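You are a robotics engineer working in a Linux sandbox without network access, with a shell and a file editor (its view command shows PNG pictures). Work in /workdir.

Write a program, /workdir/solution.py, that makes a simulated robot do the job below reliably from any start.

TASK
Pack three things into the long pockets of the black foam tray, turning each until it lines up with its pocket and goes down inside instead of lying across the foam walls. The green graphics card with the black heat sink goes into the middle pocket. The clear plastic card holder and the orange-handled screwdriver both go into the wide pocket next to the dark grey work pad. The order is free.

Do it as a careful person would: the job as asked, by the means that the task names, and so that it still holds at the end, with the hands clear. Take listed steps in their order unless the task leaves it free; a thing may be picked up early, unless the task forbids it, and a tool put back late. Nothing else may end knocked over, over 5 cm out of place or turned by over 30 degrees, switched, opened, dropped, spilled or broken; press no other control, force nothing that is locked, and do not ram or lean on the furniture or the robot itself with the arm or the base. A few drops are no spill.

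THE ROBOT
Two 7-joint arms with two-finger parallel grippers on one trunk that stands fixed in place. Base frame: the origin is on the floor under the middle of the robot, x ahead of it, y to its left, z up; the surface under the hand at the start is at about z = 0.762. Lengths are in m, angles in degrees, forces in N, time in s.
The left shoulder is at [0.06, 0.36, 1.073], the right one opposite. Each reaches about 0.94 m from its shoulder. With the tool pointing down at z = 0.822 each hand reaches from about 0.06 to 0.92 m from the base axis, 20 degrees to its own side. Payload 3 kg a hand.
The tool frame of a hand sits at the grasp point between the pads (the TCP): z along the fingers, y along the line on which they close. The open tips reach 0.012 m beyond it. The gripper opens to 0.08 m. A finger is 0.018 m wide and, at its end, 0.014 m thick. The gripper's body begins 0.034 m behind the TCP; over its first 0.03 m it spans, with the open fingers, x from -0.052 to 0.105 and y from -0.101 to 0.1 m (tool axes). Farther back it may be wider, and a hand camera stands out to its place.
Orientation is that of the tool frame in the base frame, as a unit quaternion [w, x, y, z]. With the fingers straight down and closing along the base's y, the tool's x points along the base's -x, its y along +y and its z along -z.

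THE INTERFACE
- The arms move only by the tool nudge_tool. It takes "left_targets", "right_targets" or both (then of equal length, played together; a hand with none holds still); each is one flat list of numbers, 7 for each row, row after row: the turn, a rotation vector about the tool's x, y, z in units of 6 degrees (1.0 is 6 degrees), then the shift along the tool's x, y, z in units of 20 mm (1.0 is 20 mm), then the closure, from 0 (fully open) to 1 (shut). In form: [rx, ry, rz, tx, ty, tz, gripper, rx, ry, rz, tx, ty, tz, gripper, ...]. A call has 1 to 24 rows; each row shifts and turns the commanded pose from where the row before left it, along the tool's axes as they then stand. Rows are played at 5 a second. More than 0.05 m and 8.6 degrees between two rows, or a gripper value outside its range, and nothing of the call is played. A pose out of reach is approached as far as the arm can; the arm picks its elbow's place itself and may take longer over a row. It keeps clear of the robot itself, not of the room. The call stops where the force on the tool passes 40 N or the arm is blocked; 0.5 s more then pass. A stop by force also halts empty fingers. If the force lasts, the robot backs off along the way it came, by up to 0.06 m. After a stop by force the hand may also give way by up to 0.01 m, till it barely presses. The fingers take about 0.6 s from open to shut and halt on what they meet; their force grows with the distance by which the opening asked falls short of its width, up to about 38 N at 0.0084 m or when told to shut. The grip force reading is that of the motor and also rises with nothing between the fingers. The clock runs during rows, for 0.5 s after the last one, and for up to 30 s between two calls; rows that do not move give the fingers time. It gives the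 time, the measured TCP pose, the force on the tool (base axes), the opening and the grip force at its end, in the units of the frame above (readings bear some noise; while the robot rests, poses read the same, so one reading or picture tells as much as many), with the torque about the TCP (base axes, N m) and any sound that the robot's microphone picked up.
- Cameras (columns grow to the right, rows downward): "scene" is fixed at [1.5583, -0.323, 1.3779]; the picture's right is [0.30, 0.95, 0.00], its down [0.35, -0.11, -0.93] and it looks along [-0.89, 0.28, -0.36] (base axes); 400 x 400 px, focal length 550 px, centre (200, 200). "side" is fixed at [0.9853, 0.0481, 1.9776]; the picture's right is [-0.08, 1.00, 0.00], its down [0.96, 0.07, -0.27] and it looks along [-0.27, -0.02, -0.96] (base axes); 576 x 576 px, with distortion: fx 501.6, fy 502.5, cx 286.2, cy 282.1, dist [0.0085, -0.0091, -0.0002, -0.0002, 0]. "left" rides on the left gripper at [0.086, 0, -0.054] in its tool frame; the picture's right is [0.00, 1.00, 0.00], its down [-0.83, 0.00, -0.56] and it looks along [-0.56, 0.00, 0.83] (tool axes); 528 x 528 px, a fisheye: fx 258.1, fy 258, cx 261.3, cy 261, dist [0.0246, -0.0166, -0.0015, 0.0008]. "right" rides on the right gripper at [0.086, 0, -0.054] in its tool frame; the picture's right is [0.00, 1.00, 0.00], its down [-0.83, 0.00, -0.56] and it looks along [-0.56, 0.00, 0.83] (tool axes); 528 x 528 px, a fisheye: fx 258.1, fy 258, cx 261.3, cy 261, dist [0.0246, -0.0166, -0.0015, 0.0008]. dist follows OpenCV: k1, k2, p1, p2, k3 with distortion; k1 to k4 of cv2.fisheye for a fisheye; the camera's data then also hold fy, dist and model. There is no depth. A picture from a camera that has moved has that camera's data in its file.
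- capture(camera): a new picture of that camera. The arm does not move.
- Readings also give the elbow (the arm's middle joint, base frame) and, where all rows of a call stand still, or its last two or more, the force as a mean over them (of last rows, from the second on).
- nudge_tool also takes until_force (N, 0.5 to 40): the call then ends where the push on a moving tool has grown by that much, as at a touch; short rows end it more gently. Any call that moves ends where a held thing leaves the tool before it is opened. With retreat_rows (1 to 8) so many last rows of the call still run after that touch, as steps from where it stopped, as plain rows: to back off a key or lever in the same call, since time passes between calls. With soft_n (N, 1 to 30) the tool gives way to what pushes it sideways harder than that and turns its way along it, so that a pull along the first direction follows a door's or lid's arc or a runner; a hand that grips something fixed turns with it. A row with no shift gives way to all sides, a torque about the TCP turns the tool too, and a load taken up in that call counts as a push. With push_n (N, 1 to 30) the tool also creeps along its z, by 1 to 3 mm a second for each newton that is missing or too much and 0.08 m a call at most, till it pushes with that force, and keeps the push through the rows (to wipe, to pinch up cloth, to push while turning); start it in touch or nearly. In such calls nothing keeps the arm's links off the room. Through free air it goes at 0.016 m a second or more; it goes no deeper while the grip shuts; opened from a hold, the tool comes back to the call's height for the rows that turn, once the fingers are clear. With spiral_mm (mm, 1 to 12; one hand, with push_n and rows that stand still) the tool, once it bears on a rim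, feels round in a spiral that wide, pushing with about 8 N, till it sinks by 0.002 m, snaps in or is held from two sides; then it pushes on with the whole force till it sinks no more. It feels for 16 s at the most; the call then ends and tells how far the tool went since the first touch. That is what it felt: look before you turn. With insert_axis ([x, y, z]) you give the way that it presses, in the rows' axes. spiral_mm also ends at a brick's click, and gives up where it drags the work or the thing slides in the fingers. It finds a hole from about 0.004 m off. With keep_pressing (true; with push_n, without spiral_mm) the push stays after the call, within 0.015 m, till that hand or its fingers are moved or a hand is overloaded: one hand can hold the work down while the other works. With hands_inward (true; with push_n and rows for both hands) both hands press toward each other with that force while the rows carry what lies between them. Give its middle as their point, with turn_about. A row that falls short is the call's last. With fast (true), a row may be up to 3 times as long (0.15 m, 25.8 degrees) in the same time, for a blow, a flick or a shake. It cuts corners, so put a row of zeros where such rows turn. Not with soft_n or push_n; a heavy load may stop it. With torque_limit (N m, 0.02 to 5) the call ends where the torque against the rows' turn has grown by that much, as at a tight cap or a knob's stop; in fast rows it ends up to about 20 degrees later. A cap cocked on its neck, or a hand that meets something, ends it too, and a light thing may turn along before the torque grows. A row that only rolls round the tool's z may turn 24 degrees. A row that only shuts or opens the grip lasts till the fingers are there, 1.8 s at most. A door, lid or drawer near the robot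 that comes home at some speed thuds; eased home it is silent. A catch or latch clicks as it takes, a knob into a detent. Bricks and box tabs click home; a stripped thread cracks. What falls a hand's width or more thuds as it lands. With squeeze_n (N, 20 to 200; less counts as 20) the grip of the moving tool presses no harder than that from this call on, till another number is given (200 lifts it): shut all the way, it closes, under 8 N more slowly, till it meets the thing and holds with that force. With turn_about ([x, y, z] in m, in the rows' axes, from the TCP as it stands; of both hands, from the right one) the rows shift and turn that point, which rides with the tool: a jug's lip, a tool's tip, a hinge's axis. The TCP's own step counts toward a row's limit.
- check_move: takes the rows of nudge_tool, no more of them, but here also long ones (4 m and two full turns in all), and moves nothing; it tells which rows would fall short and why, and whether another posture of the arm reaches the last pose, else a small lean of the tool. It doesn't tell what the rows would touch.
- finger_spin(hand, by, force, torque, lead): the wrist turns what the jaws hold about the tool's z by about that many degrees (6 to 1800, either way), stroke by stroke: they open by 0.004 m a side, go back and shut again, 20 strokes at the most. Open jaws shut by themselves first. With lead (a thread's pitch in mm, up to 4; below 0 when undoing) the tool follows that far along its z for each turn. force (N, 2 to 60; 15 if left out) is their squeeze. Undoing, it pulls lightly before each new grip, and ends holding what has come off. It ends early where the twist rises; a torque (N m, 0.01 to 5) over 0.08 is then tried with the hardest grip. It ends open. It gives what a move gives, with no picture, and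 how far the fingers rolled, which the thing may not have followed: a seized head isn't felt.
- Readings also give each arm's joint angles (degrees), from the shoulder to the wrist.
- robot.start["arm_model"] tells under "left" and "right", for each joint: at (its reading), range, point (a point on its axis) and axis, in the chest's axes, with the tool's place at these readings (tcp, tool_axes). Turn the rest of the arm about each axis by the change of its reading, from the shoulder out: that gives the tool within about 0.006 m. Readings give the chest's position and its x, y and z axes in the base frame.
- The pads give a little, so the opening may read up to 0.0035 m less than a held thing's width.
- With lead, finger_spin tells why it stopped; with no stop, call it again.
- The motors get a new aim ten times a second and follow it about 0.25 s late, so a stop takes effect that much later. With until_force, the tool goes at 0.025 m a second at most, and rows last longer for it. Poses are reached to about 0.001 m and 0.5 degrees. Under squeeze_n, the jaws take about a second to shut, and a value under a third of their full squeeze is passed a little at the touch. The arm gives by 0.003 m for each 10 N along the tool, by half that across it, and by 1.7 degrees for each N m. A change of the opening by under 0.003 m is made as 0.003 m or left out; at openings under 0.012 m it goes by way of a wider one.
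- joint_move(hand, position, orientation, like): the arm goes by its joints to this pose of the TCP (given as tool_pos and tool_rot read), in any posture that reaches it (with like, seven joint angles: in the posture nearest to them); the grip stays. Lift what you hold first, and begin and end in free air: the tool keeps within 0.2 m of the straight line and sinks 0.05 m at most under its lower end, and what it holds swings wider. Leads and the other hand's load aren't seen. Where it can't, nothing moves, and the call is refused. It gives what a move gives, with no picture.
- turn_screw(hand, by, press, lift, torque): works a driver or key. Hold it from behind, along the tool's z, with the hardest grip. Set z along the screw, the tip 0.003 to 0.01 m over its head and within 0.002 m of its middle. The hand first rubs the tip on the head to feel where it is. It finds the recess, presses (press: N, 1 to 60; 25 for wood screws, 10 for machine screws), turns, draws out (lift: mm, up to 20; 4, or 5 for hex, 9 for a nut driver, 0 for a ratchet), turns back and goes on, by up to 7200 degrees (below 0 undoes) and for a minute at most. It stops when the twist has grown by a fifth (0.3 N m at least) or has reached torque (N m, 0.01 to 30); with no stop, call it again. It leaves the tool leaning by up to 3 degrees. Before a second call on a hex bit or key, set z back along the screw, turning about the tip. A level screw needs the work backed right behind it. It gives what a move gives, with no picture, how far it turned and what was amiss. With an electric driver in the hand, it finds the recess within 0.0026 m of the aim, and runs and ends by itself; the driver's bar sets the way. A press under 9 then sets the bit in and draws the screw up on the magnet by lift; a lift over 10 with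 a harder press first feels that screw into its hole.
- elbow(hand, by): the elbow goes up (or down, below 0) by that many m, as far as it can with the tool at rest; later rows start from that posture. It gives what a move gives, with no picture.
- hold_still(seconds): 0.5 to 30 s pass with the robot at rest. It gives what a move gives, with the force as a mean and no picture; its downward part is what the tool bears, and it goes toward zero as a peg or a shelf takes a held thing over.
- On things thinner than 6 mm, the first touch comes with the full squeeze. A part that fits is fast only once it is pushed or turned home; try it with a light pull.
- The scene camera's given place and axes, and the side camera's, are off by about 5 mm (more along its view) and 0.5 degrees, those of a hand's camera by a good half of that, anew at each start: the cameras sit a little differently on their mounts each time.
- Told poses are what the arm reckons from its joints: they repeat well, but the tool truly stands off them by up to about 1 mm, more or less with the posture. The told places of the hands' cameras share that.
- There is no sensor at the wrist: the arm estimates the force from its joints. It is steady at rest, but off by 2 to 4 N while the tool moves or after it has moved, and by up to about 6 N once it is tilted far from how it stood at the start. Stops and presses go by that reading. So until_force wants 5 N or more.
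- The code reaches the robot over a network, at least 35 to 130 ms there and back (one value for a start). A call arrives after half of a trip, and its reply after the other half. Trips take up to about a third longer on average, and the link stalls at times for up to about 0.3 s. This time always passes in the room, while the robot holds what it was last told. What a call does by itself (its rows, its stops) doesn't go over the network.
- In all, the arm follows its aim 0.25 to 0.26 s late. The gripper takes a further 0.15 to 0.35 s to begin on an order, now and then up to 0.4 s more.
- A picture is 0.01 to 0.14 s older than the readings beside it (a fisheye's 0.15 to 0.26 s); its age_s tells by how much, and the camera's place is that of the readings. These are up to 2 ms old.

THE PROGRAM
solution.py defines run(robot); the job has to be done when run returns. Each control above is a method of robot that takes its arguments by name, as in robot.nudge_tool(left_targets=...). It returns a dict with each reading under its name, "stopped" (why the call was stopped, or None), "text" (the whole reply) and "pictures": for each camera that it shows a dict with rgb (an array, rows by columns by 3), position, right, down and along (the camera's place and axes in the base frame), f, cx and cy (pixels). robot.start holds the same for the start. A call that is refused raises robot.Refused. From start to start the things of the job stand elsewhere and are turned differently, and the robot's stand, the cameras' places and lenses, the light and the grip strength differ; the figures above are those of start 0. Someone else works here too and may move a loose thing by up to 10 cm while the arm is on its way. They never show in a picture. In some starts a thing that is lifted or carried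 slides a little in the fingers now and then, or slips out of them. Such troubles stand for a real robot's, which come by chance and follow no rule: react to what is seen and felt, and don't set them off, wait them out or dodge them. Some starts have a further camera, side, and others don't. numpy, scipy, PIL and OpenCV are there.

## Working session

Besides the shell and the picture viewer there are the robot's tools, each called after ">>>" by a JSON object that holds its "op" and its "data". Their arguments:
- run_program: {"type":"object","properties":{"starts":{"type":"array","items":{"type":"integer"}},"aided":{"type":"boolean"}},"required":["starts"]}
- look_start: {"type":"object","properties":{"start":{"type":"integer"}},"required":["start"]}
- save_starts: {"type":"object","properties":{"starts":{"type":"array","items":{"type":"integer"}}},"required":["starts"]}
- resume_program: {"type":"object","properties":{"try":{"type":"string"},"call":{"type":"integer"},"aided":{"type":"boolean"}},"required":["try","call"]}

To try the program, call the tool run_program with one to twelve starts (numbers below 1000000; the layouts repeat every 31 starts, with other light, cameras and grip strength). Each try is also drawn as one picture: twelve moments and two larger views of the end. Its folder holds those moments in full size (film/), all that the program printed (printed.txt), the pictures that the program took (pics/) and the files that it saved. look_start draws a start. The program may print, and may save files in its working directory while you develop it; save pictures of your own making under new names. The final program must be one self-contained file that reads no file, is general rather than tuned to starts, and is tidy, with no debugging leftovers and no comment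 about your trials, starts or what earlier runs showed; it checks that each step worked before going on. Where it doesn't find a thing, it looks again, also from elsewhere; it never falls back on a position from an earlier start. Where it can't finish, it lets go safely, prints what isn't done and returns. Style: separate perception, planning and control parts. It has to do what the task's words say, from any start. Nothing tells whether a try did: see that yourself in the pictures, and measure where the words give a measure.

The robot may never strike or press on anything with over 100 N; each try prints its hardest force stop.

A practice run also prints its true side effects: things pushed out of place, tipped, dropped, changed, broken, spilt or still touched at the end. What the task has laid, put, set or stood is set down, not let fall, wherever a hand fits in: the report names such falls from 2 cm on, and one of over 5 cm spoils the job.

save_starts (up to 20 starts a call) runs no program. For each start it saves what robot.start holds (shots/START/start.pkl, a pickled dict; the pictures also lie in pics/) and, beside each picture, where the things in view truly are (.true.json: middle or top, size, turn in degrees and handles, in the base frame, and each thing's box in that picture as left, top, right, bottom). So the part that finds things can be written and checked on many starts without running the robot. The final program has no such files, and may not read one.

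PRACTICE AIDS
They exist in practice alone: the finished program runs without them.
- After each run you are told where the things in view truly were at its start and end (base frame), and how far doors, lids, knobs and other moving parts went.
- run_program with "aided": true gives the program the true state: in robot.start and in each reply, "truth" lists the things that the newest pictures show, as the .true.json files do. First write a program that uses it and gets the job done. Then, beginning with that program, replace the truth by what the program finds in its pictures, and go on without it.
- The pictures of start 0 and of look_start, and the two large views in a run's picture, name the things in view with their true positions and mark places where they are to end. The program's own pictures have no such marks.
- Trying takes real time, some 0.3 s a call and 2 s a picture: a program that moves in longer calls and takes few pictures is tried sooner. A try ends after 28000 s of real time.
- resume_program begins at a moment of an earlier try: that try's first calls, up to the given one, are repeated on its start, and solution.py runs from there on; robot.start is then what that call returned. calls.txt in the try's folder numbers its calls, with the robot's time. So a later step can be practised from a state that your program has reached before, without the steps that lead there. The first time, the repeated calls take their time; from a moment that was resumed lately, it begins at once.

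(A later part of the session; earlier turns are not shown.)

```bash
cd /workdir && cat src/a_head.py src/b_shapes.py
```

```text
"""Pack the graphics card, the card holder and the screwdriver into the foam tray.

Parts: shapes (what the things measure), perception (outline matching in the hand cameras),
planning (reach, clearance, grasps, placements) and control (moves, checks, retries).

Poses are 4 x 4 matrices, in m. Once the tray is found, all is reckoned in the tray frame: its
origin lies on the floor under the middle of the wide pocket's bench-side end, x runs along the
pockets, y points toward the work pad and z up.
"""
import contextlib
import copy
import itertools
from dataclasses import dataclass, replace

import cv2
import numpy as np
from scipy.spatial import cKDTree
from scipy.spatial.transform import Rotation

RANDOM = np.random.default_rng(0)


# ======================================================================================
# Poses
# ======================================================================================

def shift(x=0.0, y=0.0, z=0.0):
    pose = np.eye(4)
    pose[:3, 3] = x, y, z
    return pose


def turn(axes, degrees):
    rotations = Rotation.from_euler(axes, degrees, degrees=True).as_matrix()
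    return compose(rotations, np.zeros(rotations.shape[:-1]))


def compose(rotations, positions):
    poses = np.zeros(np.shape(positions)[:-1] + (4, 4))
    poses[..., :3, :3], poses[..., :3, 3], poses[..., 3, 3] = rotations, positions, 1.0
    return poses


def apply(poses, points):
    """The points (k, 3) as each of the poses (..., 4, 4) carries them: (..., k, 3)."""
    return points @ np.swapaxes(poses[..., :3, :3], -1, -2) + poses[..., None, :3, 3]


def rotation_between(a, b):
    """Rotation vector, in the outer frame, that turns the poses a into the poses b."""
    return Rotation.from_matrix(b[..., :3, :3] @ np.swapaxes(a[..., :3, :3], -1, -2)).as_rotvec()


def degrees_between(a, b):
    return np.degrees(np.linalg.norm(rotation_between(a, b), axis=-1))


def distance_between(a, b):
    return np.linalg.norm(a[..., :3, 3] - b[..., :3, 3], axis=-1)


def heading(pose):
    """Direction of the pose's x axis seen from above, in degrees."""
    return np.degrees(np.arctan2(pose[..., 1, 0], pose[..., 0, 0]))


def tilt(poses):
    """By how many degrees tools point away from straight down."""
    return np.degrees(np.arccos(np.clip(-poses[..., 2, 2], -1, 1)))


def blend(a, b, shares):
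    """Poses on the straight way from a to b."""
    shares = np.reshape(shares, (-1, 1))
    return compose(Rotation.from_rotvec(shares * rotation_between(a, b)).as_matrix() @ a[..., :3, :3],
                   a[..., :3, 3] + shares * (b - a)[..., :3, 3])


def raised(poses, by):
    poses = np.array(poses)
    poses[..., 2, 3] += by
    return poses


def wrapped(angle):
    return (angle + np.pi) % (2 * np.pi) - np.pi


inverse = np.linalg.inv
ABOUT = turn("z", 180)
DOWN = turn("y", 180)  # fingers straight down, camera on the -x side


# ======================================================================================
# Shapes
# ======================================================================================

BENCH_TOP, POCKET_FLOOR, FOAM_TOP, PAD_TOP = 0.762, 0.777, 0.8556, 0.8575
POCKET_LENGTH = 0.537
WIDE_POCKET, MIDDLE_POCKET = (-0.0485, 0.0485), (-0.196, -0.090)
BENCH = (-0.342, -0.063), (-0.129, 0.95)
WORK_AREA = (-0.4, 0.6), (-0.35, 0.9)

# The work station as blocks (x span, y span, top, turn); later ones replace earlier ones.
STATION = [((-0.063, 0.7), (-0.9, 1.2), 0.765, 0),  # conveyor
           (*BENCH, BENCH_TOP, 0),
           ((-0.045, 0.58), (-0.32, 0.65), POCKET_FLOOR, 0),  # pallet
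           ((-0.03, 0.565), (-0.307, 0.106), FOAM_TOP, 0),
           ((0.0, POCKET_LENGTH), WIDE_POCKET, POCKET_FLOOR, 0),
           ((0.0, POCKET_LENGTH), MIDDLE_POCKET, POCKET_FLOOR, 0),
           ((-0.033, 0.58), (0.106, 0.635), PAD_TOP, 0),
           ((0.0, 0.6), (0.635, 1.2), 0.9, 0),  # parts bins
           ((0.085, 0.5), (0.167, 0.55), 1.04, 3),  # computer case
           ((0.015, 0.375), (-0.30, -0.257), 0.98, 0),  # its side panel, which leans outward
           ((0.015, 0.375), (-0.30, -0.269), 1.095, 0)]

OPEN = 0.08
CAMERA_PLACE, CAMERA_AXIS = np.array([0.086, 0.0, -0.054]), np.array([-0.562, 0.0, 0.827])
# Blocks of the gripper in the tool frame: its body, a bracket and the camera.
HAND_BLOCKS = [((-0.016, 0.016), (-0.098, 0.098), (-0.040, -0.034)),
               ((-0.020, 0.020), (-0.102, 0.102), (-0.115, -0.040)),
               ((-0.052, -0.020), (-0.018, 0.018), (-0.082, -0.045)),
               ((0.070, 0.105), (-0.016, 0.016), (-0.085, -0.050))]
# Sections of a finger: z, and how far its inner and outer sides lie outside the opening.
FINGER = np.array([(0.012, 0.0, 0.0145), (-0.005, 0.0, 0.015), (-0.022, 0.016, 0.026), (-0.035, 0.008, 0.026)])


def steps(span, spacing):
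    return np.linspace(*span, 1 + int(np.ceil(abs(span[1] - span[0]) / spacing)))


def block(xs, ys, zs, spacing, faces=False):
    """Points on the edges of a block, or all over its faces."""
    points = np.array(list(itertools.product(*(steps(span, spacing) for span in (xs, ys, zs)))))
    at_ends = np.isclose(points[:, :, None], np.array([xs, ys, zs])).any(2).sum(1)
    return points[at_ends >= (1 if faces else 2)]


def finger_sections(width):
    """Corners of the fingers' sections: (finger, section, corner, 3)."""
    return np.array([[[(x, side * (width / 2 + y), z) for x in (-0.009, 0.009) for y in ys]
                      for z, *ys in FINGER] for side in (-1, 1)])


HAND_BODY = np.vstack([block(*spans, 0.01) for spans in HAND_BLOCKS[:1] + HAND_BLOCKS[2:]]
                      + [block(*HAND_BLOCKS[1], 0.015)])


def finger_points(width):
    """The corners of the fingers' sections, and points all along their outer edges."""
    zs = np.linspace(FINGER[0, 0], FINGER[2, 0], 14)
    outer = width / 2 + np.interp(-zs, -FINGER[:, 0], FINGER[:, 2])
    return np.vstack([finger_sections(width).reshape(-1, 3)]
                     + [np.c_[np.full(len(zs), x), side * outer, zs] for x in (-0.009, 0.009) for side in (-1, 1)])


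def hand_points(width):
    return np.vstack([HAND_BODY, finger_points(width)])


# Cues are made of the logarithms of red, green and blue, so that steps in them do not depend on
# the camera's brightness or colour cast. A step of 1 is a clear edge.
CUES = {"pale": lambda r, g, b: np.minimum(r, b + 0.1) / 0.12,
        "dark": lambda r, g, b: -g / 0.3,
        "green": lambda r, g, b: (g - 0.8 * r - 0.2 * b) / 0.15,
        "foam": lambda r, g, b: (r - 0.5 * g) / 0.15,
        "gold": lambda r, g, b: (r - b) / 0.5,
        "blue": lambda r, g, b: (b - 0.4 * r - 0.6 * g) / 0.3,
        "orange": lambda r, g, b: np.clip(np.minimum(r - g - 0.15, g - b) / 0.15, 0, 3),
        "any": lambda r, g, b: (r + 3 * g + b) / 1.0}


class Outline:
    """Points on the edges that a thing shows, each with its outward direction and its cue."""

    def __init__(self, spacing, round_about_x=False, share_needed=0.85):
        self.spacing, self.round_about_x, self.share_needed = spacing, round_about_x, share_needed
        self.points, self.normals = np.zeros((0, 3)), np.zeros((0, 3))
        self.depths, self.cues = np.zeros(0), np.zeros(0, int)

    def line(self, cue, a, b, normal, depth=1.0):
        """An edge from a to b; the cue is higher for as far as `depth` inside it."""
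        count = max(1, round(np.linalg.norm(np.subtract(b, a)) / self.spacing))
        along = (np.arange(count)[:, None] + 0.5) / count
        self.points = np.vstack([self.points, a + along * np.subtract(b, a)])
        self.normals = np.vstack([self.normals, [np.divide(normal, np.linalg.norm(normal))] * count])
        self.depths = np.append(self.depths, [depth] * count)
        self.cues = np.append(self.cues, [list(CUES).index(cue)] * count)
        return self

    def box(self, cue, xs, ys, z, depth=None, hole=False):
        """The four edges of a level rectangle."""
        sign = -1 if hole else 1
        depth = min(np.ptp(xs), np.ptp(ys)) / 2 if depth is None else depth
        for end, side in enumerate((-sign, sign)):
            self.line(cue, (xs[end], ys[0], z), (xs[end], ys[1], z), (side, 0, 0), depth)
            self.line(cue, (xs[0], ys[end], z), (xs[1], ys[end], z), (0, side, 0), depth)
        return self


def fingers_outline():
    """The open fingers, as their own camera sees them."""
    outline = Outline(0.002, share_needed=0).line("any", (0.0164, -0.025, -0.0341), (0.0164, 0.025, -0.0341), (0, 0, 1))
    for s in (-1, 1):
        for cue, a, b, normal, depth in (
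                ("dark", (0.009, 0.05, 0.0105), (0.009, 0.05, -0.0045), (0, 1, 0), 0.004),
                ("dark", (0.007, 0.05, -0.0052), (-0.008, 0.0495, -0.0052), (0, 1, -1), 0.004),
                ("any", (0.009, 0.0553, 0.0105), (0.009, 0.0553, -0.0045), (0, 1, 0), 0.002),
                ("any", (0.009, 0.041, 0.0105), (0.009, 0.055, 0.0105), (0, 0, 1), 1),
                ("any", (0.0105, 0.056, -0.0065), (0.0105, 0.0664, -0.022), (0, 0.83, 0.56), 1),
                ("any", (0.0105, 0.0664, -0.023), (0.0105, 0.0664, -0.032), (0, 1, 0), 1),
                ("any", (-0.0105, 0.0495, -0.006), (-0.0105, 0.057, -0.019), (0, -0.83, -0.56), 1)):
            a, b, normal = np.multiply([a, b, normal], (1, s, 1))
            outline.line(cue, a + (-0.0016, 0, 0.0009), b + (-0.0016, 0, 0.0009), normal, depth)
    return outline


def rims_outline(xs):
    """A stretch of the long rims of both pockets."""
    outline = Outline(0.004)
    for y, inward in zip(WIDE_POCKET + MIDDLE_POCKET, itertools.cycle((1, -1))):
        outline.line("foam", (xs[0], y, FOAM_TOP), (xs[1], y, FOAM_TOP), (0, inward, 0), 0.02)
    return outline


def tray_outline():
    outline = Outline(0.015, share_needed=0)
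    for ys in (WIDE_POCKET, MIDDLE_POCKET):
        outline.box("foam", (0, POCKET_LENGTH), ys, FOAM_TOP, depth=0.02, hole=True)
        outline.line("foam", (0, ys[0], FOAM_TOP), (0, ys[1], FOAM_TOP), (1, 0, 0), 0.015)
    outline.line("foam", (-0.03, -0.26, FOAM_TOP), (-0.03, 0.05, FOAM_TOP), (-1, 0, 0), 0.015)
    outline.line("foam", (0, -0.245, FOAM_TOP), (0.15, -0.245, FOAM_TOP), (0, -1, 0), 0.02)
    outline.line("green", (-0.03, 0.12, PAD_TOP), (-0.03, 0.4, PAD_TOP), (1, 0, 0), 0.003)
    return outline.line("green", (0, 0.11, PAD_TOP), (0.4, 0.11, PAD_TOP), (0, 1, 0), 0.008)


@dataclass(eq=False)
class Grasp:
    pose: np.ndarray  # of the tool, in the thing's frame
    squared: np.ndarray  # the same once the closing fingers have centred the thing and turned it square
    width: float
    opening: float
    cost: float


def grasp_at(place, lean, width, opening, cost, roll=0, skew=0, aside=0.0, rise=0.0):
    """A grasp from above that closes along the place's y axis and leans about that axis."""
    tool = shift(z=rise) @ turn("y", lean) @ DOWN
    askew = shift(y=aside) @ turn("z", skew) @ turn("x", roll)
    return Grasp(place @ askew @ tool, place @ tool, width, opening, cost)


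@dataclass(eq=False)
class Thing:
    """A thing of the job. Its x axis runs along its length."""
    name: str
    pocket: tuple
    outline: Outline
    skin: np.ndarray  # points all over it
    middle: np.ndarray  # of its mass
    rests: list  # its poses on a level surface at z = 0, the usual one first, then upside down
    grasps: list
    sure_score: float  # from which a fit is believed where the thing was not expected
    blind_side: float = 0.0  # cost of having the camera toward its +x end or, below 0, its -x end
    swing: float = 0.0  # by how many degrees it may be let turn between the pads

    def __post_init__(self):
        self.skin = self.skin[np.argsort(self.skin[:, 0])]
        self.points, self.corners = self.thinned(0.011), self.thinned(0.035)
        self.rests = [shift(z=-apply(rest, self.skin)[:, 2].min()) @ rest for rest in self.rests]
        self.grasps = [grasp for grasp in self.grasps if self.clears_hand(grasp)]
        self.grasps = [replace(grasp, pose=grasp.pose @ about, squared=grasp.squared @ about,
                               cost=grasp.cost + max(0, self.blind_side * np.sign((grasp.squared @ about)[0, 0])))
                       for grasp in self.grasps for about in (np.eye(4), ABOUT)]

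    def thinned(self, spacing):
        """Its outermost points, and others at about the given spacing."""
        outermost = (self.skin @ np.array(list(itertools.product((-1, -0.1, 0.1, 1), repeat=3))).T).argmax(0)
        others = np.unique(np.round(self.skin / spacing), axis=0, return_index=True)[1]
        return self.skin[np.union1d(outermost, others)]

    def clears_hand(self, grasp):
        points = apply(inverse(grasp.pose), self.skin)
        return not any(((points > low - 0.002) & (points < high + 0.002)).all(1).any()
                       for low, high in np.transpose(HAND_BLOCKS, (0, 2, 1)))


def graphics_card():
    sink = (-0.014, 0.060), (-0.026, 0.020)
    outline = Outline(0.005).box("dark", *sink, 0.013)
    outline.box("gold", (-0.030, 0.050), (-0.042, -0.034), 0.002)
    outline.box("blue", (-0.076, -0.062), (-0.0205, 0.0075), 0.013)
    outline.line("any", (-0.075, 0.027, 0.002), (0.078, 0.027, 0.002), (0, 1, 0), 0.003)
    outline.line("any", (0.078, -0.034, 0.002), (0.078, 0.027, 0.002), (1, 0, 0), 0.003)
    outline.line("any", (-0.075, -0.034, 0.002), (-0.032, -0.034, 0.002), (0, -1, 0))
    outline.line("pale", (-0.0775, -0.0425, 0.015), (-0.0775, 0.0425, 0.015), (-1, 0, 0), 0)
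    skin = np.vstack([block(*spans, 0.003, faces=True) for spans in (
        ((-0.078, 0.078), (-0.034, 0.027), (0, 0.003)), ((-0.03, 0.05), (-0.042, -0.034), (0, 0.003)),
        (*sink, (0.003, 0.014)), ((-0.079, -0.077), (-0.0425, 0.0425), (0, 0.015)))])
    grasps = [grasp_at(shift(x, -0.003, 0.0172 + abs(lean) * 1e-4), lean, 0.046, 0.062,
                       abs(x - 0.025) / 0.05 + (lean / 20) ** 2 + abs(roll) / 5, roll)
              for x in (0.005, 0.025, 0.045) for lean in range(-32, 33, 8) for roll in (-6, 0, 6)]
    return Thing("graphics card", MIDDLE_POCKET, outline, skin, np.array([0.005, -0.003, 0.006]),
                 [np.eye(4)], grasps, 0.48, blind_side=1.0)


def card_holder():
    """A plate with a rim, and a V-shaped spring strip that stands out over one side."""
    plate, strip = ((-0.0685, 0.0685), (-0.012, 0.0355)), (-0.0392, -0.019)
    tip, ends = (-0.038, 0.044), ((0.033, 0.031), (0.033, 0.005))
    outline = Outline(0.005).box("pale", *plate, 0.0095, depth=0.0007)
    outline.line("pale", (0.031, -0.012, 0.0095), (0.031, 0.0355, 0.0095), (1, 0, 0), 0)
    outline.line("pale", (strip[0], *tip), (strip[1], *tip), (0, -1, 0))
    for xs in ((-0.0535, -0.04), (0.04, 0.0535)):
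        outline.box("pale", xs, (-0.002, 0.0255), 0.002, hole=True)
    for (x, side), end in itertools.product(zip(strip, (-1, 1)), ends):
        outline.line("pale", (x, *tip), (x, *end), (side, 0, 0), 0.01)
    skin = np.vstack([block(*plate, (0, 0.01), 0.003, faces=True)]
                     + [np.linspace((x, *tip), (x, *end), 25) for x in steps(strip, 0.003) for end in ends])
    upturned, on_edge = turn("YX", (13, -170)), turn("x", -93)
    grasps = [grasp_at(place, lean, width, opening, cost + (lean / 25) ** 2 + abs(roll) / 5, roll)
              for place, leans, width, opening, cost in (
                  (shift(-0.029, -0.008, 0.035) @ turn("z", 90), range(-56, 41, 8), 0.02, 0.045, 0.0),
                  (shift(0.012, 0.012, 0.015), range(-40, 41, 8), 0.0475, 0.068, 0.4),
                  (shift(0.0, 0.012, 0.002) @ turn("x", 180), range(-40, 41, 8), 0.0475, 0.068, 0.4))
              for lean in leans for roll in (-6, 0, 6)]
    return Thing("card holder", WIDE_POCKET, outline, skin, np.array([0.0, 0.01, 0.008]),
                 [np.eye(4), upturned, on_edge], grasps, 0.6)


def screwdriver():
    """Its origin is the middle of the handle, its x axis points to the tip."""
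    profile = ((-0.055, 0.0115), (-0.053, 0.0135), (-0.043, 0.0158), (-0.015, 0.016), (0.005, 0.015),
               (0.023, 0.0128), (0.043, 0.0135), (0.053, 0.0135), (0.054, 0.003), (0.187, 0.003))
    outline = Outline(0.004, round_about_x=True)
    for s in (-1, 1):
        for (x0, r0), (x1, r1) in zip(profile[1:5], profile[2:6]):
            outline.line("orange", (x0, s * r0, 0), (x1, s * r1, 0), (0, s, 0), 0.006)
        outline.line("orange", (0.043, s * 0.0135, 0), (0.052, s * 0.0135, 0), (0, s, 0), 0.01)
        outline.line("orange", (-0.055, s * 0.011, -0.006), (-0.055, 0, -0.0125), (-1, 0, -0.5), 0.01)
        outline.line("orange", (0.053, s * 0.011, 0.007), (0.053, 0, 0.013), (1, 0, 0.5), 0.004)
        outline.line("orange", (0.042, s * 0.01, -0.007), (0.042, 0, -0.0125), (-1, 0, 0), 0.004)
    for x, s in zip((0.06, 0.085, 0.11, 0.135, 0.16), itertools.cycle((-1, 1))):
        outline.line("any", (x, s * 0.003, 0), (x + 0.016, s * 0.003, 0), (0, s, 0), 0.003)
    xs = steps((-0.055, 0.187), 0.003)
    skin = np.array([(x, r * np.cos(a), r * np.sin(a)) for x, r in zip(xs, np.interp(xs, *zip(*profile)))
                     for a in np.radians(np.arange(0, 360, 30 if r > 0.005 else 90))])
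    grasps = [grasp_at(shift(x), -lean, 0.031, opening,
                       cost + tightness + (lean / 45) ** 2 + (skew / 9) ** 2 + (roll / 8) ** 2,
                       roll, skew, aside, rise=0.003 + 0.0004 * abs(roll))
              for x, cost in ((-0.042, 3.0), (-0.037, 1.2), (-0.032, 0.5), (-0.012, 0.0))
              for lean in (0, 15, 30, 38, 45, 52) for skew in (-8, 0, 4, 8, 12) for roll in (-13, -8, 0, 4, 8, 13)
              for opening, aside, tightness in ((0.06, 0.0, 0.0), (0.043, 0.0, 0.85), (0.043, -0.003, 3.0))]
    return Thing("screwdriver", WIDE_POCKET, outline, skin, np.array([0.015, 0.0, 0.0]), [turn("y", 2.5)],
                 grasps, 0.55, blind_side=-8.0, swing=40.0)


MARGINS = np.array([-0.003, 0.001, 0.002, 0.003, 0.005, 0.008, 0.016])
SHRUNK, TIGHT, WIDENED, ROOMY = 0, 1, 4, 5  # indices of margins


class Terrain:
    """A height map of the station and of things on it, widened sideways by each of the margins."""
    CELL, CORNER, SIZE = 0.001, np.array([-0.42, -0.42]), (1050, 1400)

    def __init__(self, things=()):
        heights, piled = np.zeros((2, *self.SIZE), np.float32)
        for xs, ys, top, yaw in STATION:
            corners = apply(turn("z", yaw), np.array([(x, y, 0) for x in xs for y in ys]))[[0, 1, 3, 2]]
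            cells = (corners[:, :2] - self.CORNER) / self.CELL - 0.5
            cv2.fillConvexPoly(heights, (16 * cells[:, ::-1]).round().astype(np.int32), top, shift=4)
        for thing, pose in things:
            points = apply(pose, thing.skin)
            np.maximum.at(piled.ravel(), self.cells(points), points[:, 2])
        heights = np.maximum(heights, cv2.dilate(piled, np.ones((4, 4), np.uint8)))
        self.layers = np.stack([(cv2.dilate if margin > 0 else cv2.erode)(
            heights, np.ones((2 * round(abs(margin) / self.CELL) + 1,) * 2, np.uint8)).ravel() for margin in MARGINS])

    def cells(self, points):
        rows, columns = (np.clip(((points[..., i] - self.CORNER[i]) / self.CELL).astype(np.int32),
                                 0, self.SIZE[i] - 1) for i in range(2))
        return rows * self.SIZE[1] + columns

    def above(self, points, margin):
        """How high each point lies over the terrain."""
        return points[..., 2] - self.layers[margin][self.cells(points)]

    def lay(self, thing, poses):
        """The poses, raised or lowered till the thing just touches the terrain."""
        return raised(poses, -self.above(apply(poses, thing.points), SHRUNK).min(-1))

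    def gaps(self, points):
        """How far sets of points (..., k, 3) can sink, for each margin from TIGHT on."""
        cells, heights = self.cells(points), np.float32(points[..., 2])
        return np.stack([(heights - layer[cells]).min(-1) for layer in self.layers[TIGHT:]], -1)

    def hides(self, eyes, points, margin=SHRUNK):
        """Whether the terrain hides each of the points (k, 3) from each of the eyes (n, 3)."""
        shares = np.linspace(0.02, 0.9, 45)[:, None, None, None]
        return (self.above(points + shares * (eyes[:, None] - points), margin) < 0).any(0)
```

```bash
cd /workdir && cat src/c_perc.py
```

```text
# ======================================================================================
# Perception
# ======================================================================================

class View:
    """One picture of a fisheye hand camera, with the camera's and the tool's poses."""

    def __init__(self, picture, camera, tool, width):
        self.picture, self.camera, self.tool, self.width = picture, camera, tool, width
        logs = np.log(picture["rgb"].astype(np.float32) + 8.0).transpose(2, 0, 1)
        self.cues, self.blurred = [cue(*logs) for cue in CUES.values()], {}
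        rows, columns = logs.shape[1:]
        self.clear = np.zeros((rows, columns), np.uint8)
        cv2.circle(self.clear, (round(picture["cx"]), round(picture["cy"])), int(0.535 * columns), 1, -1)
        self.clear[[0, -1]] = 0

    def mask(self, points):
        """Leave out what a solid with these corners (tool frame) hides."""
        pixels = self.pixels(apply(inverse(self.camera) @ self.tool, points))
        hull = cv2.convexHull(pixels.round().astype(np.int32))
        cv2.fillConvexPoly(self.clear, hull, 0)
        cv2.polylines(self.clear, [hull], True, 0, 9)
        self.blurred.clear()

    def mask_held(self, points):
        """Leave out what a long thing with these points (tool frame, in order along it) hides."""
        for part in np.array_split(points, 10):
            self.mask(part)

    def mask_hand(self):
        """Leave out what the gripper hides."""
        rim = np.array([(0.019, y, -0.035) for y in np.linspace(-0.12, 0.12, 25)])
        rows, columns = self.clear.shape
        body = np.vstack([self.pixels(apply(inverse(self.camera) @ self.tool, rim)),
                          [(2 * columns, rows), (-columns, rows)]])
        cv2.fillPoly(self.clear, [body.round().astype(np.int32)], 0)
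        self.clear = cv2.erode(self.clear, np.ones((9, 9), np.uint8))
        for sections in finger_sections(self.width):
            for part in np.hstack([sections[1:], sections[:-1]]):
                self.mask(part)
        return self

    def pixels(self, points):
        """Pixels of points given in the camera's frame."""
        x, y, z = (points[..., i].astype(np.float32) for i in range(3))
        radius = np.sqrt(x * x + y * y) + np.float32(1e-9)
        angle = np.arctan2(radius, z)
        k1, k2, k3, k4 = (float(k) for k in self.picture["dist"])
        a2 = np.minimum(angle * angle, 2.0)
        gain = angle * (1 + a2 * (k1 + a2 * (k2 + a2 * (k3 + a2 * k4)))) / radius
        return np.stack([float(self.picture["f"]) * gain * x + float(self.picture["cx"]),
                         float(self.picture["fy"]) * gain * y + float(self.picture["cy"])], -1)

    def sample(self, points, cues, blur):
        """Values of the cues at points (n, k, 3) of the camera's frame; NaN where hidden."""
        blur = 2.0 ** (np.round(2 * np.log2(np.clip(blur, 0.7, 8.0))) / 2)
        if blur not in self.blurred:
            self.blurred[blur] = np.vstack([np.where(self.clear, cv2.GaussianBlur(cue, (0, 0), blur), np.nan)
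                                            for cue in self.cues])
        pixels, rows = self.pixels(points), len(self.clear)
        pixels[..., 1] = np.clip(pixels[..., 1], 0, rows - 1) + rows * cues
        return cv2.remap(self.blurred[blur], pixels, None, cv2.INTER_LINEAR, borderValue=np.nan)

    def commands(self, points, terrain):
        """Which of the points are in plain view: in the picture, unhidden, near and seen from above."""
        eye = self.camera[:3, 3]
        ranges = np.linalg.norm(eye - points, axis=1)
        plain = (ranges < 0.75) & (eye[2] - points[:, 2] > 0.45 * ranges)
        if plain.any():
            plain[plain] = (np.isfinite(self.sample(apply(inverse(self.camera), points[plain])[:, None], 0, 1.0)[:, 0])
                            & ~terrain.hides(eye[None], points[plain])[0])
        return plain

    def responses(self, outline, poses, scale, every=1):
        """How well each edge point shows (-1 to 1, NaN if hidden) for each pose, at a scale in m."""
        seen, weight = inverse(self.camera) @ poses, 1.0
        if outline.round_about_x:
            axis, ray = seen[:, :3, 0], seen[:, :3, 3]
            side = np.cross(axis, ray) * np.where((axis * ray).sum(1, keepdims=True) < 0, -1, 1)
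            across = np.linalg.norm(side, axis=1, keepdims=True) + 1e-9
            side, weight = side / across, np.minimum(1, 1.8 * across / np.linalg.norm(ray, axis=1, keepdims=True))
            seen[:, :3, 1], seen[:, :3, 2] = side, np.cross(axis, side)
        points, normals, cues = outline.points[::every], outline.normals[::every], outline.cues[::every]
        inside = points - np.minimum(scale, outline.depths[::every])[:, None] * normals
        middle = seen[:, :3, :3] @ points.mean(0) + seen[:, :3, 3]
        blur = 0.5 * scale * self.picture["f"] / np.linalg.norm(middle, axis=1).mean()
        seen = seen.astype(np.float32)
        step = (self.sample(apply(seen, np.float32(inside)), cues, blur)
                - self.sample(apply(seen, np.float32(points + scale * normals)), cues, blur))
        step = step / np.sqrt(1 + step * step)
        return weight * np.where(cues == list(CUES).index("any"), 1.4 * np.abs(step) - 0.4, step)


def match(outline, views, poses, scale, every=1):
    """Score of each pose: the mean response of the edge points, with hidden ones counting little."""
    scores = []
    for part in np.array_split(poses, 1 + len(poses) // 4000):
        responses = np.hstack([view.responses(outline, part, scale, every) for view in views])
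        shown = np.isfinite(responses).sum(1)
        total = responses.shape[1]
        scores.append(np.nansum(responses, 1) / np.maximum(0.75 * shown + 0.25 * total, outline.share_needed * total / len(views)))
    return np.concatenate(scores)


def refine(outline, views, pose, spread, scales, settle=None, count=120):
    """Improve a pose by the cross-entropy method; gives the pose and its score.

    spread: how far it may be off along x, y, z (m) and about them (degrees); zeros stay fixed.
    settle: gives for trial poses those that are possible instead, and how unlikely they are."""
    spread = np.r_[spread[:3], np.radians(spread[3:])]
    mean, cover = np.zeros(6), np.eye(6)

    def tried(trials):
        moves = trials * spread
        poses = compose(Rotation.from_rotvec(moves[:, 3:]).as_matrix() @ pose[:3, :3], pose[:3, 3] + moves[:, :3])
        poses, doubts = settle(poses, moves[:, 2]) if settle else (poses, 0.0)
        return poses, doubts + 0.001 * (trials ** 2).sum(1)

    for scale in np.repeat(scales, 4):
        trials = mean + RANDOM.standard_normal((count, 6)) @ np.linalg.cholesky(cover).T
        poses, doubts = tried(trials)
        best = trials[np.argsort(doubts - match(outline, views, poses, scale))[:count // 8]]
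        cover = 0.3 * cover + 0.7 * (best - mean).T @ (best - mean) / len(best) + 1e-5 * np.eye(6)
        mean = best.mean(0)
    poses, _ = tried(np.array([mean, best[0]]))
    scores = match(outline, views, poses, scales[-1])
    return poses[scores.argmax()], scores.max()


def sweep(outline, views, poses, scale, keep):
    """The best few of many poses, no two of them alike."""
    for every in (5, 1):
        scores = match(outline, views, poses, scale, every)
        poses = poses[np.argsort(-scores)[:max(300, len(poses) // 20)]]
    found = []
    while len(poses) and len(found) < keep:
        found.append(poses[0])
        poses = poses[(distance_between(poses[0], poses) > 2 * scale) | (degrees_between(poses[0], poses) > 25)]
    return found


def grid(xs, ys, spacing, z=0.0):
    return np.array(list(itertools.product(steps(xs, spacing), steps(ys, spacing), [z])))


def pose_grid(places, attitudes, yaws):
    """Each of the attitudes, turned by each of the yaws, at each of the places (n, 3)."""
    turned = np.float32([turn("z", yaw) @ attitude for attitude in attitudes for yaw in yaws])
    poses = np.repeat(turned[None], len(places), 0)
    poses[..., :3, 3] += places[:, None]
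    return poses.reshape(-1, 4, 4)


def scales_for(views, point, coarsest):
    """Scales from the coarsest down to the finest that the views resolve at that point."""
    finest = 1.8 * min(np.linalg.norm(view.camera[:3, 3] - point) / view.picture["f"] for view in views)
    return np.geomspace(max(coarsest, finest), max(finest, 0.001), 4)


def find_mount(picture, told_mount):
    """Where a hand's camera sits on the tool, from how it sees its open fingers."""
    view = View(picture, told_mount, np.eye(4), OPEN)
    fingers, score = refine(fingers_outline(), [view], np.eye(4), (0.003, 0.003, 0.003, 0, 0, 0),
                            (0.003, 0.002, 0.001, 0.0006))
    return inverse(fingers) @ told_mount if score > 0.3 else told_mount


def find_tray(views):
    """The tray's pose anywhere in front of the robot, or None."""
    poses = pose_grid(grid((0.35, 1.0), (-0.5, 0.4), 0.015), [np.eye(4)], np.arange(-90, 91, 3))
    fits = [refine(TRAY, views, pose, (0.008, 0.008, 0, 0, 0, 1.5), (0.008, 0.004, 0.002))
            for pose in sweep(TRAY, views, poses, 0.011, 8)]
    pose, score = max(fits, key=lambda fit: fit[1])
    return pose if score > TRAY_SEEN else None


def tray_offset(view):
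    """Where a close view shows the tray, which is known to some millimetres; or None."""
    pose, score = refine(TRAY, [view], np.eye(4), (0.006, 0.006, 0, 0, 0, 0.6), (0.009, 0.0033, 0.0012))
    return pose if score > TRAY_SEEN else None


def rims_offset(view):
    """How far aside a view from just above a pocket shows its rims to lie; 0 if it does not tell."""
    eye = view.camera[:3, 3]
    rims = rims_outline(np.clip(eye[0] + np.array([-0.12, 0.12]), 0.005, POCKET_LENGTH))
    offsets = steps((-0.007, 0.007), 0.00025)
    responses = view.responses(rims, compose(np.eye(3), offsets[:, None] * (0, 1, 0)), 0.0012)
    shown = np.isfinite(responses).all(0)
    if shown.sum() < 12:
        return 0.0
    scores = np.average(responses[:, shown], 1, 1 / ((rims.points[shown] - eye) ** 2).sum(1) ** 2)
    return np.average(offsets, weights=np.maximum(0, scores - 0.8 * scores.max())) if scores.max() > TRAY_SEEN else 0.0


def find_clutter(view):
    """Points of the pockets' floors on which something lies: those that show dark or not green."""
    def cue_at(points, cue):
        return view.sample(apply(inverse(view.camera), points)[None], list(CUES).index(cue), 0.7)[0]

    floor = np.vstack([grid((0.007, POCKET_LENGTH - 0.007), (low + 0.007, high - 0.007), 0.003, POCKET_FLOOR)
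                       for low, high in (WIDE_POCKET, MIDDLE_POCKET)])
    floor = floor[~BARE_STATION.hides(view.camera[None, :3, 3], floor + (0, 0, 0.002), WIDENED)[0]]
    foam = grid((0.0, 0.3), (MIDDLE_POCKET[1] + 0.01, WIDE_POCKET[0] - 0.01), 0.01, FOAM_TOP)
    darkness = cue_at(floor, "dark")
    return floor[(cue_at(floor, "green") < np.nanmedian(cue_at(foam, "green")) + 0.7)
                 | (darkness > np.nanmedian(darkness) + 1.7)]


def without_roll(pose, up):
    """The pose of a round thing, turned about its x axis till its z axis is nearest to `up`."""
    _, y, z = up @ pose[:3, :3]
    return pose @ turn("x", np.degrees(np.arctan2(-y, z)))


def fit_lying(thing, views, terrain, pose, tilt_spread=0.0, reach=0.006):
    """Fit a thing that lies on the terrain near the given pose; gives its pose and score."""
    def settle(poses, offsets):
        poses = raised(terrain.lay(thing, poses), abs(offsets))
        heights = apply(poses, thing.middle[None])[:, 0, 2]
        return poses, 4 * np.minimum(heights - heights.min(), 0.03)

    spread = (reach, reach, tilt_spread / 4000, tilt_spread, tilt_spread, 5)
    pose, score = refine(thing.outline, views, pose, spread, scales_for(views, pose[:3, 3], 0.7 * reach), settle)
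    return without_roll(pose, np.array([0, 0, 1])) if thing.outline.round_about_x else pose, score


def level(thing, pose):
    """The resting pose that is nearest to the given one."""
    rest = max(thing.rests, key=lambda rest: rest[2, :3] @ pose[2, :3])
    return compose(turn("z", heading(pose @ inverse(rest)))[:3, :3] @ rest[:3, :3], pose[:3, 3])


def best_fit(thing, views, terrain, guesses):
    """The best fit from some guesses; the thing lies level and upright unless else fits clearly better."""
    def merit(fit):
        poses = np.array([fit[0], terrain.lay(thing, level(thing, fit[0]))])
        height, level_height = apply(poses, thing.middle[None])[:, 0, 2]
        return fit[1] - 0.05 * (fit[0][2, 2] < 0.5) - np.clip(8 * (height - level_height), 0, 0.2)

    if not guesses:
        return None, 0.0
    fits = sorted((fit_lying(thing, views, terrain, level(thing, guess)) for guess in guesses), key=merit, reverse=True)
    starts = [pose for pose, _ in fits[:2]] + [guess for guess in guesses if degrees_between(guess, level(thing, guess)) > 5]
    slanted = max((fit_lying(thing, views, terrain, pose, 9) for pose in starts), key=merit)
    return slanted if merit(slanted) > merit(fits[0]) + 0.06 else fits[0]


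def guess_lying(thing, views, terrain, xs, ys, slants):
    """Search a stretch of the terrain for a thing; gives the likeliest poses, roughly.

    It is tried at a slant only where that brings it lower than lying level."""
    places = grid(np.clip(xs, *WORK_AREA[0]), np.clip(ys, *WORK_AREA[1]), 0.008)
    places[:, 2] = -terrain.above(places, SHRUNK)
    places = places[(places[:, 2] > BENCH_TOP - 0.01) & (places[:, 2] < PAD_TOP + 0.01)]
    places = places[np.any([view.commands(places + (0, 0, 0.02), terrain) for view in views], 0)]
    if not len(places):
        return []
    guesses = []
    for rest in thing.rests:
        likely, level_heights = [], None
        for slant in slants:
            poses = pose_grid(places, [turn("YX", slant) @ shift(*-apply(rest, thing.middle[None])[0]) @ rest],
                              np.arange(0, 360, 9))
            for part in np.array_split(poses, 1 + len(poses) // 10000):
                part[:, 2, 3] -= terrain.above(apply(part, np.float32(thing.corners)), SHRUNK).min(1)
            heights = apply(poses, np.float32(thing.middle[None]))[:, 0, 2]
            level_heights = heights if level_heights is None else level_heights
            likely.append(poses[heights <= level_heights])
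        guesses += sweep(thing.outline, views, np.vstack(likely), 0.005, 6 if rest is thing.rests[0] else 3)
    return [pose.astype(float) for pose in guesses]


def fit_held(thing, view, held, slide=0.003, degrees=5):
    """Fit a thing between the fingers near the pose `held` (tool frame); gives that pose and its score.

    It can slide along the pads and turn between them, but hardly in any other way."""
    in_tool = copy.copy(view)
    in_tool.camera = inverse(view.tool) @ view.camera

    def about_pads(poses, _):
        turns = compose(poses[:, :3, :3] @ held[:3, :3].T, poses[:, :3, 3] - held[:3, 3])
        return turns @ held, 0.0

    skew = degrees / 2 if thing.outline.round_about_x else 0.0
    pose, score = refine(thing.outline, [in_tool], held, (slide, 0.0004, slide, skew, degrees, skew),
                         scales_for([in_tool], held[:3, 3], 1.3 * slide), about_pads)
    return without_roll(pose, held[:3, 2]) if thing.outline.round_about_x else pose, score


def is_packed(thing, pose):
    """Whether all of the thing lies inside its pocket, under the foam's top."""
    points = apply(pose, thing.points)
    low, high = (0, thing.pocket[0], 0), (POCKET_LENGTH, thing.pocket[1], FOAM_TOP - 0.008)
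    return bool(((points > np.subtract(low, 0.008)) & (points < np.add(high, 0.008))).all())


TRAY, BARE_STATION = tray_outline(), Terrain()
TRAY_SEEN, HELD_SEEN = 0.35, 0.2  # scores from which a fit is believed
BENEFIT_OF_DOUBT = 0.15  # by so much a thing may score less where it is expected
LEVEL = [(0, 0)]
SLANTS = LEVEL + [(pitch, roll) for pitch in (-55, -35, -17, 0, 17, 35, 55) for roll in (-30, 0, 30) if pitch or roll]
```

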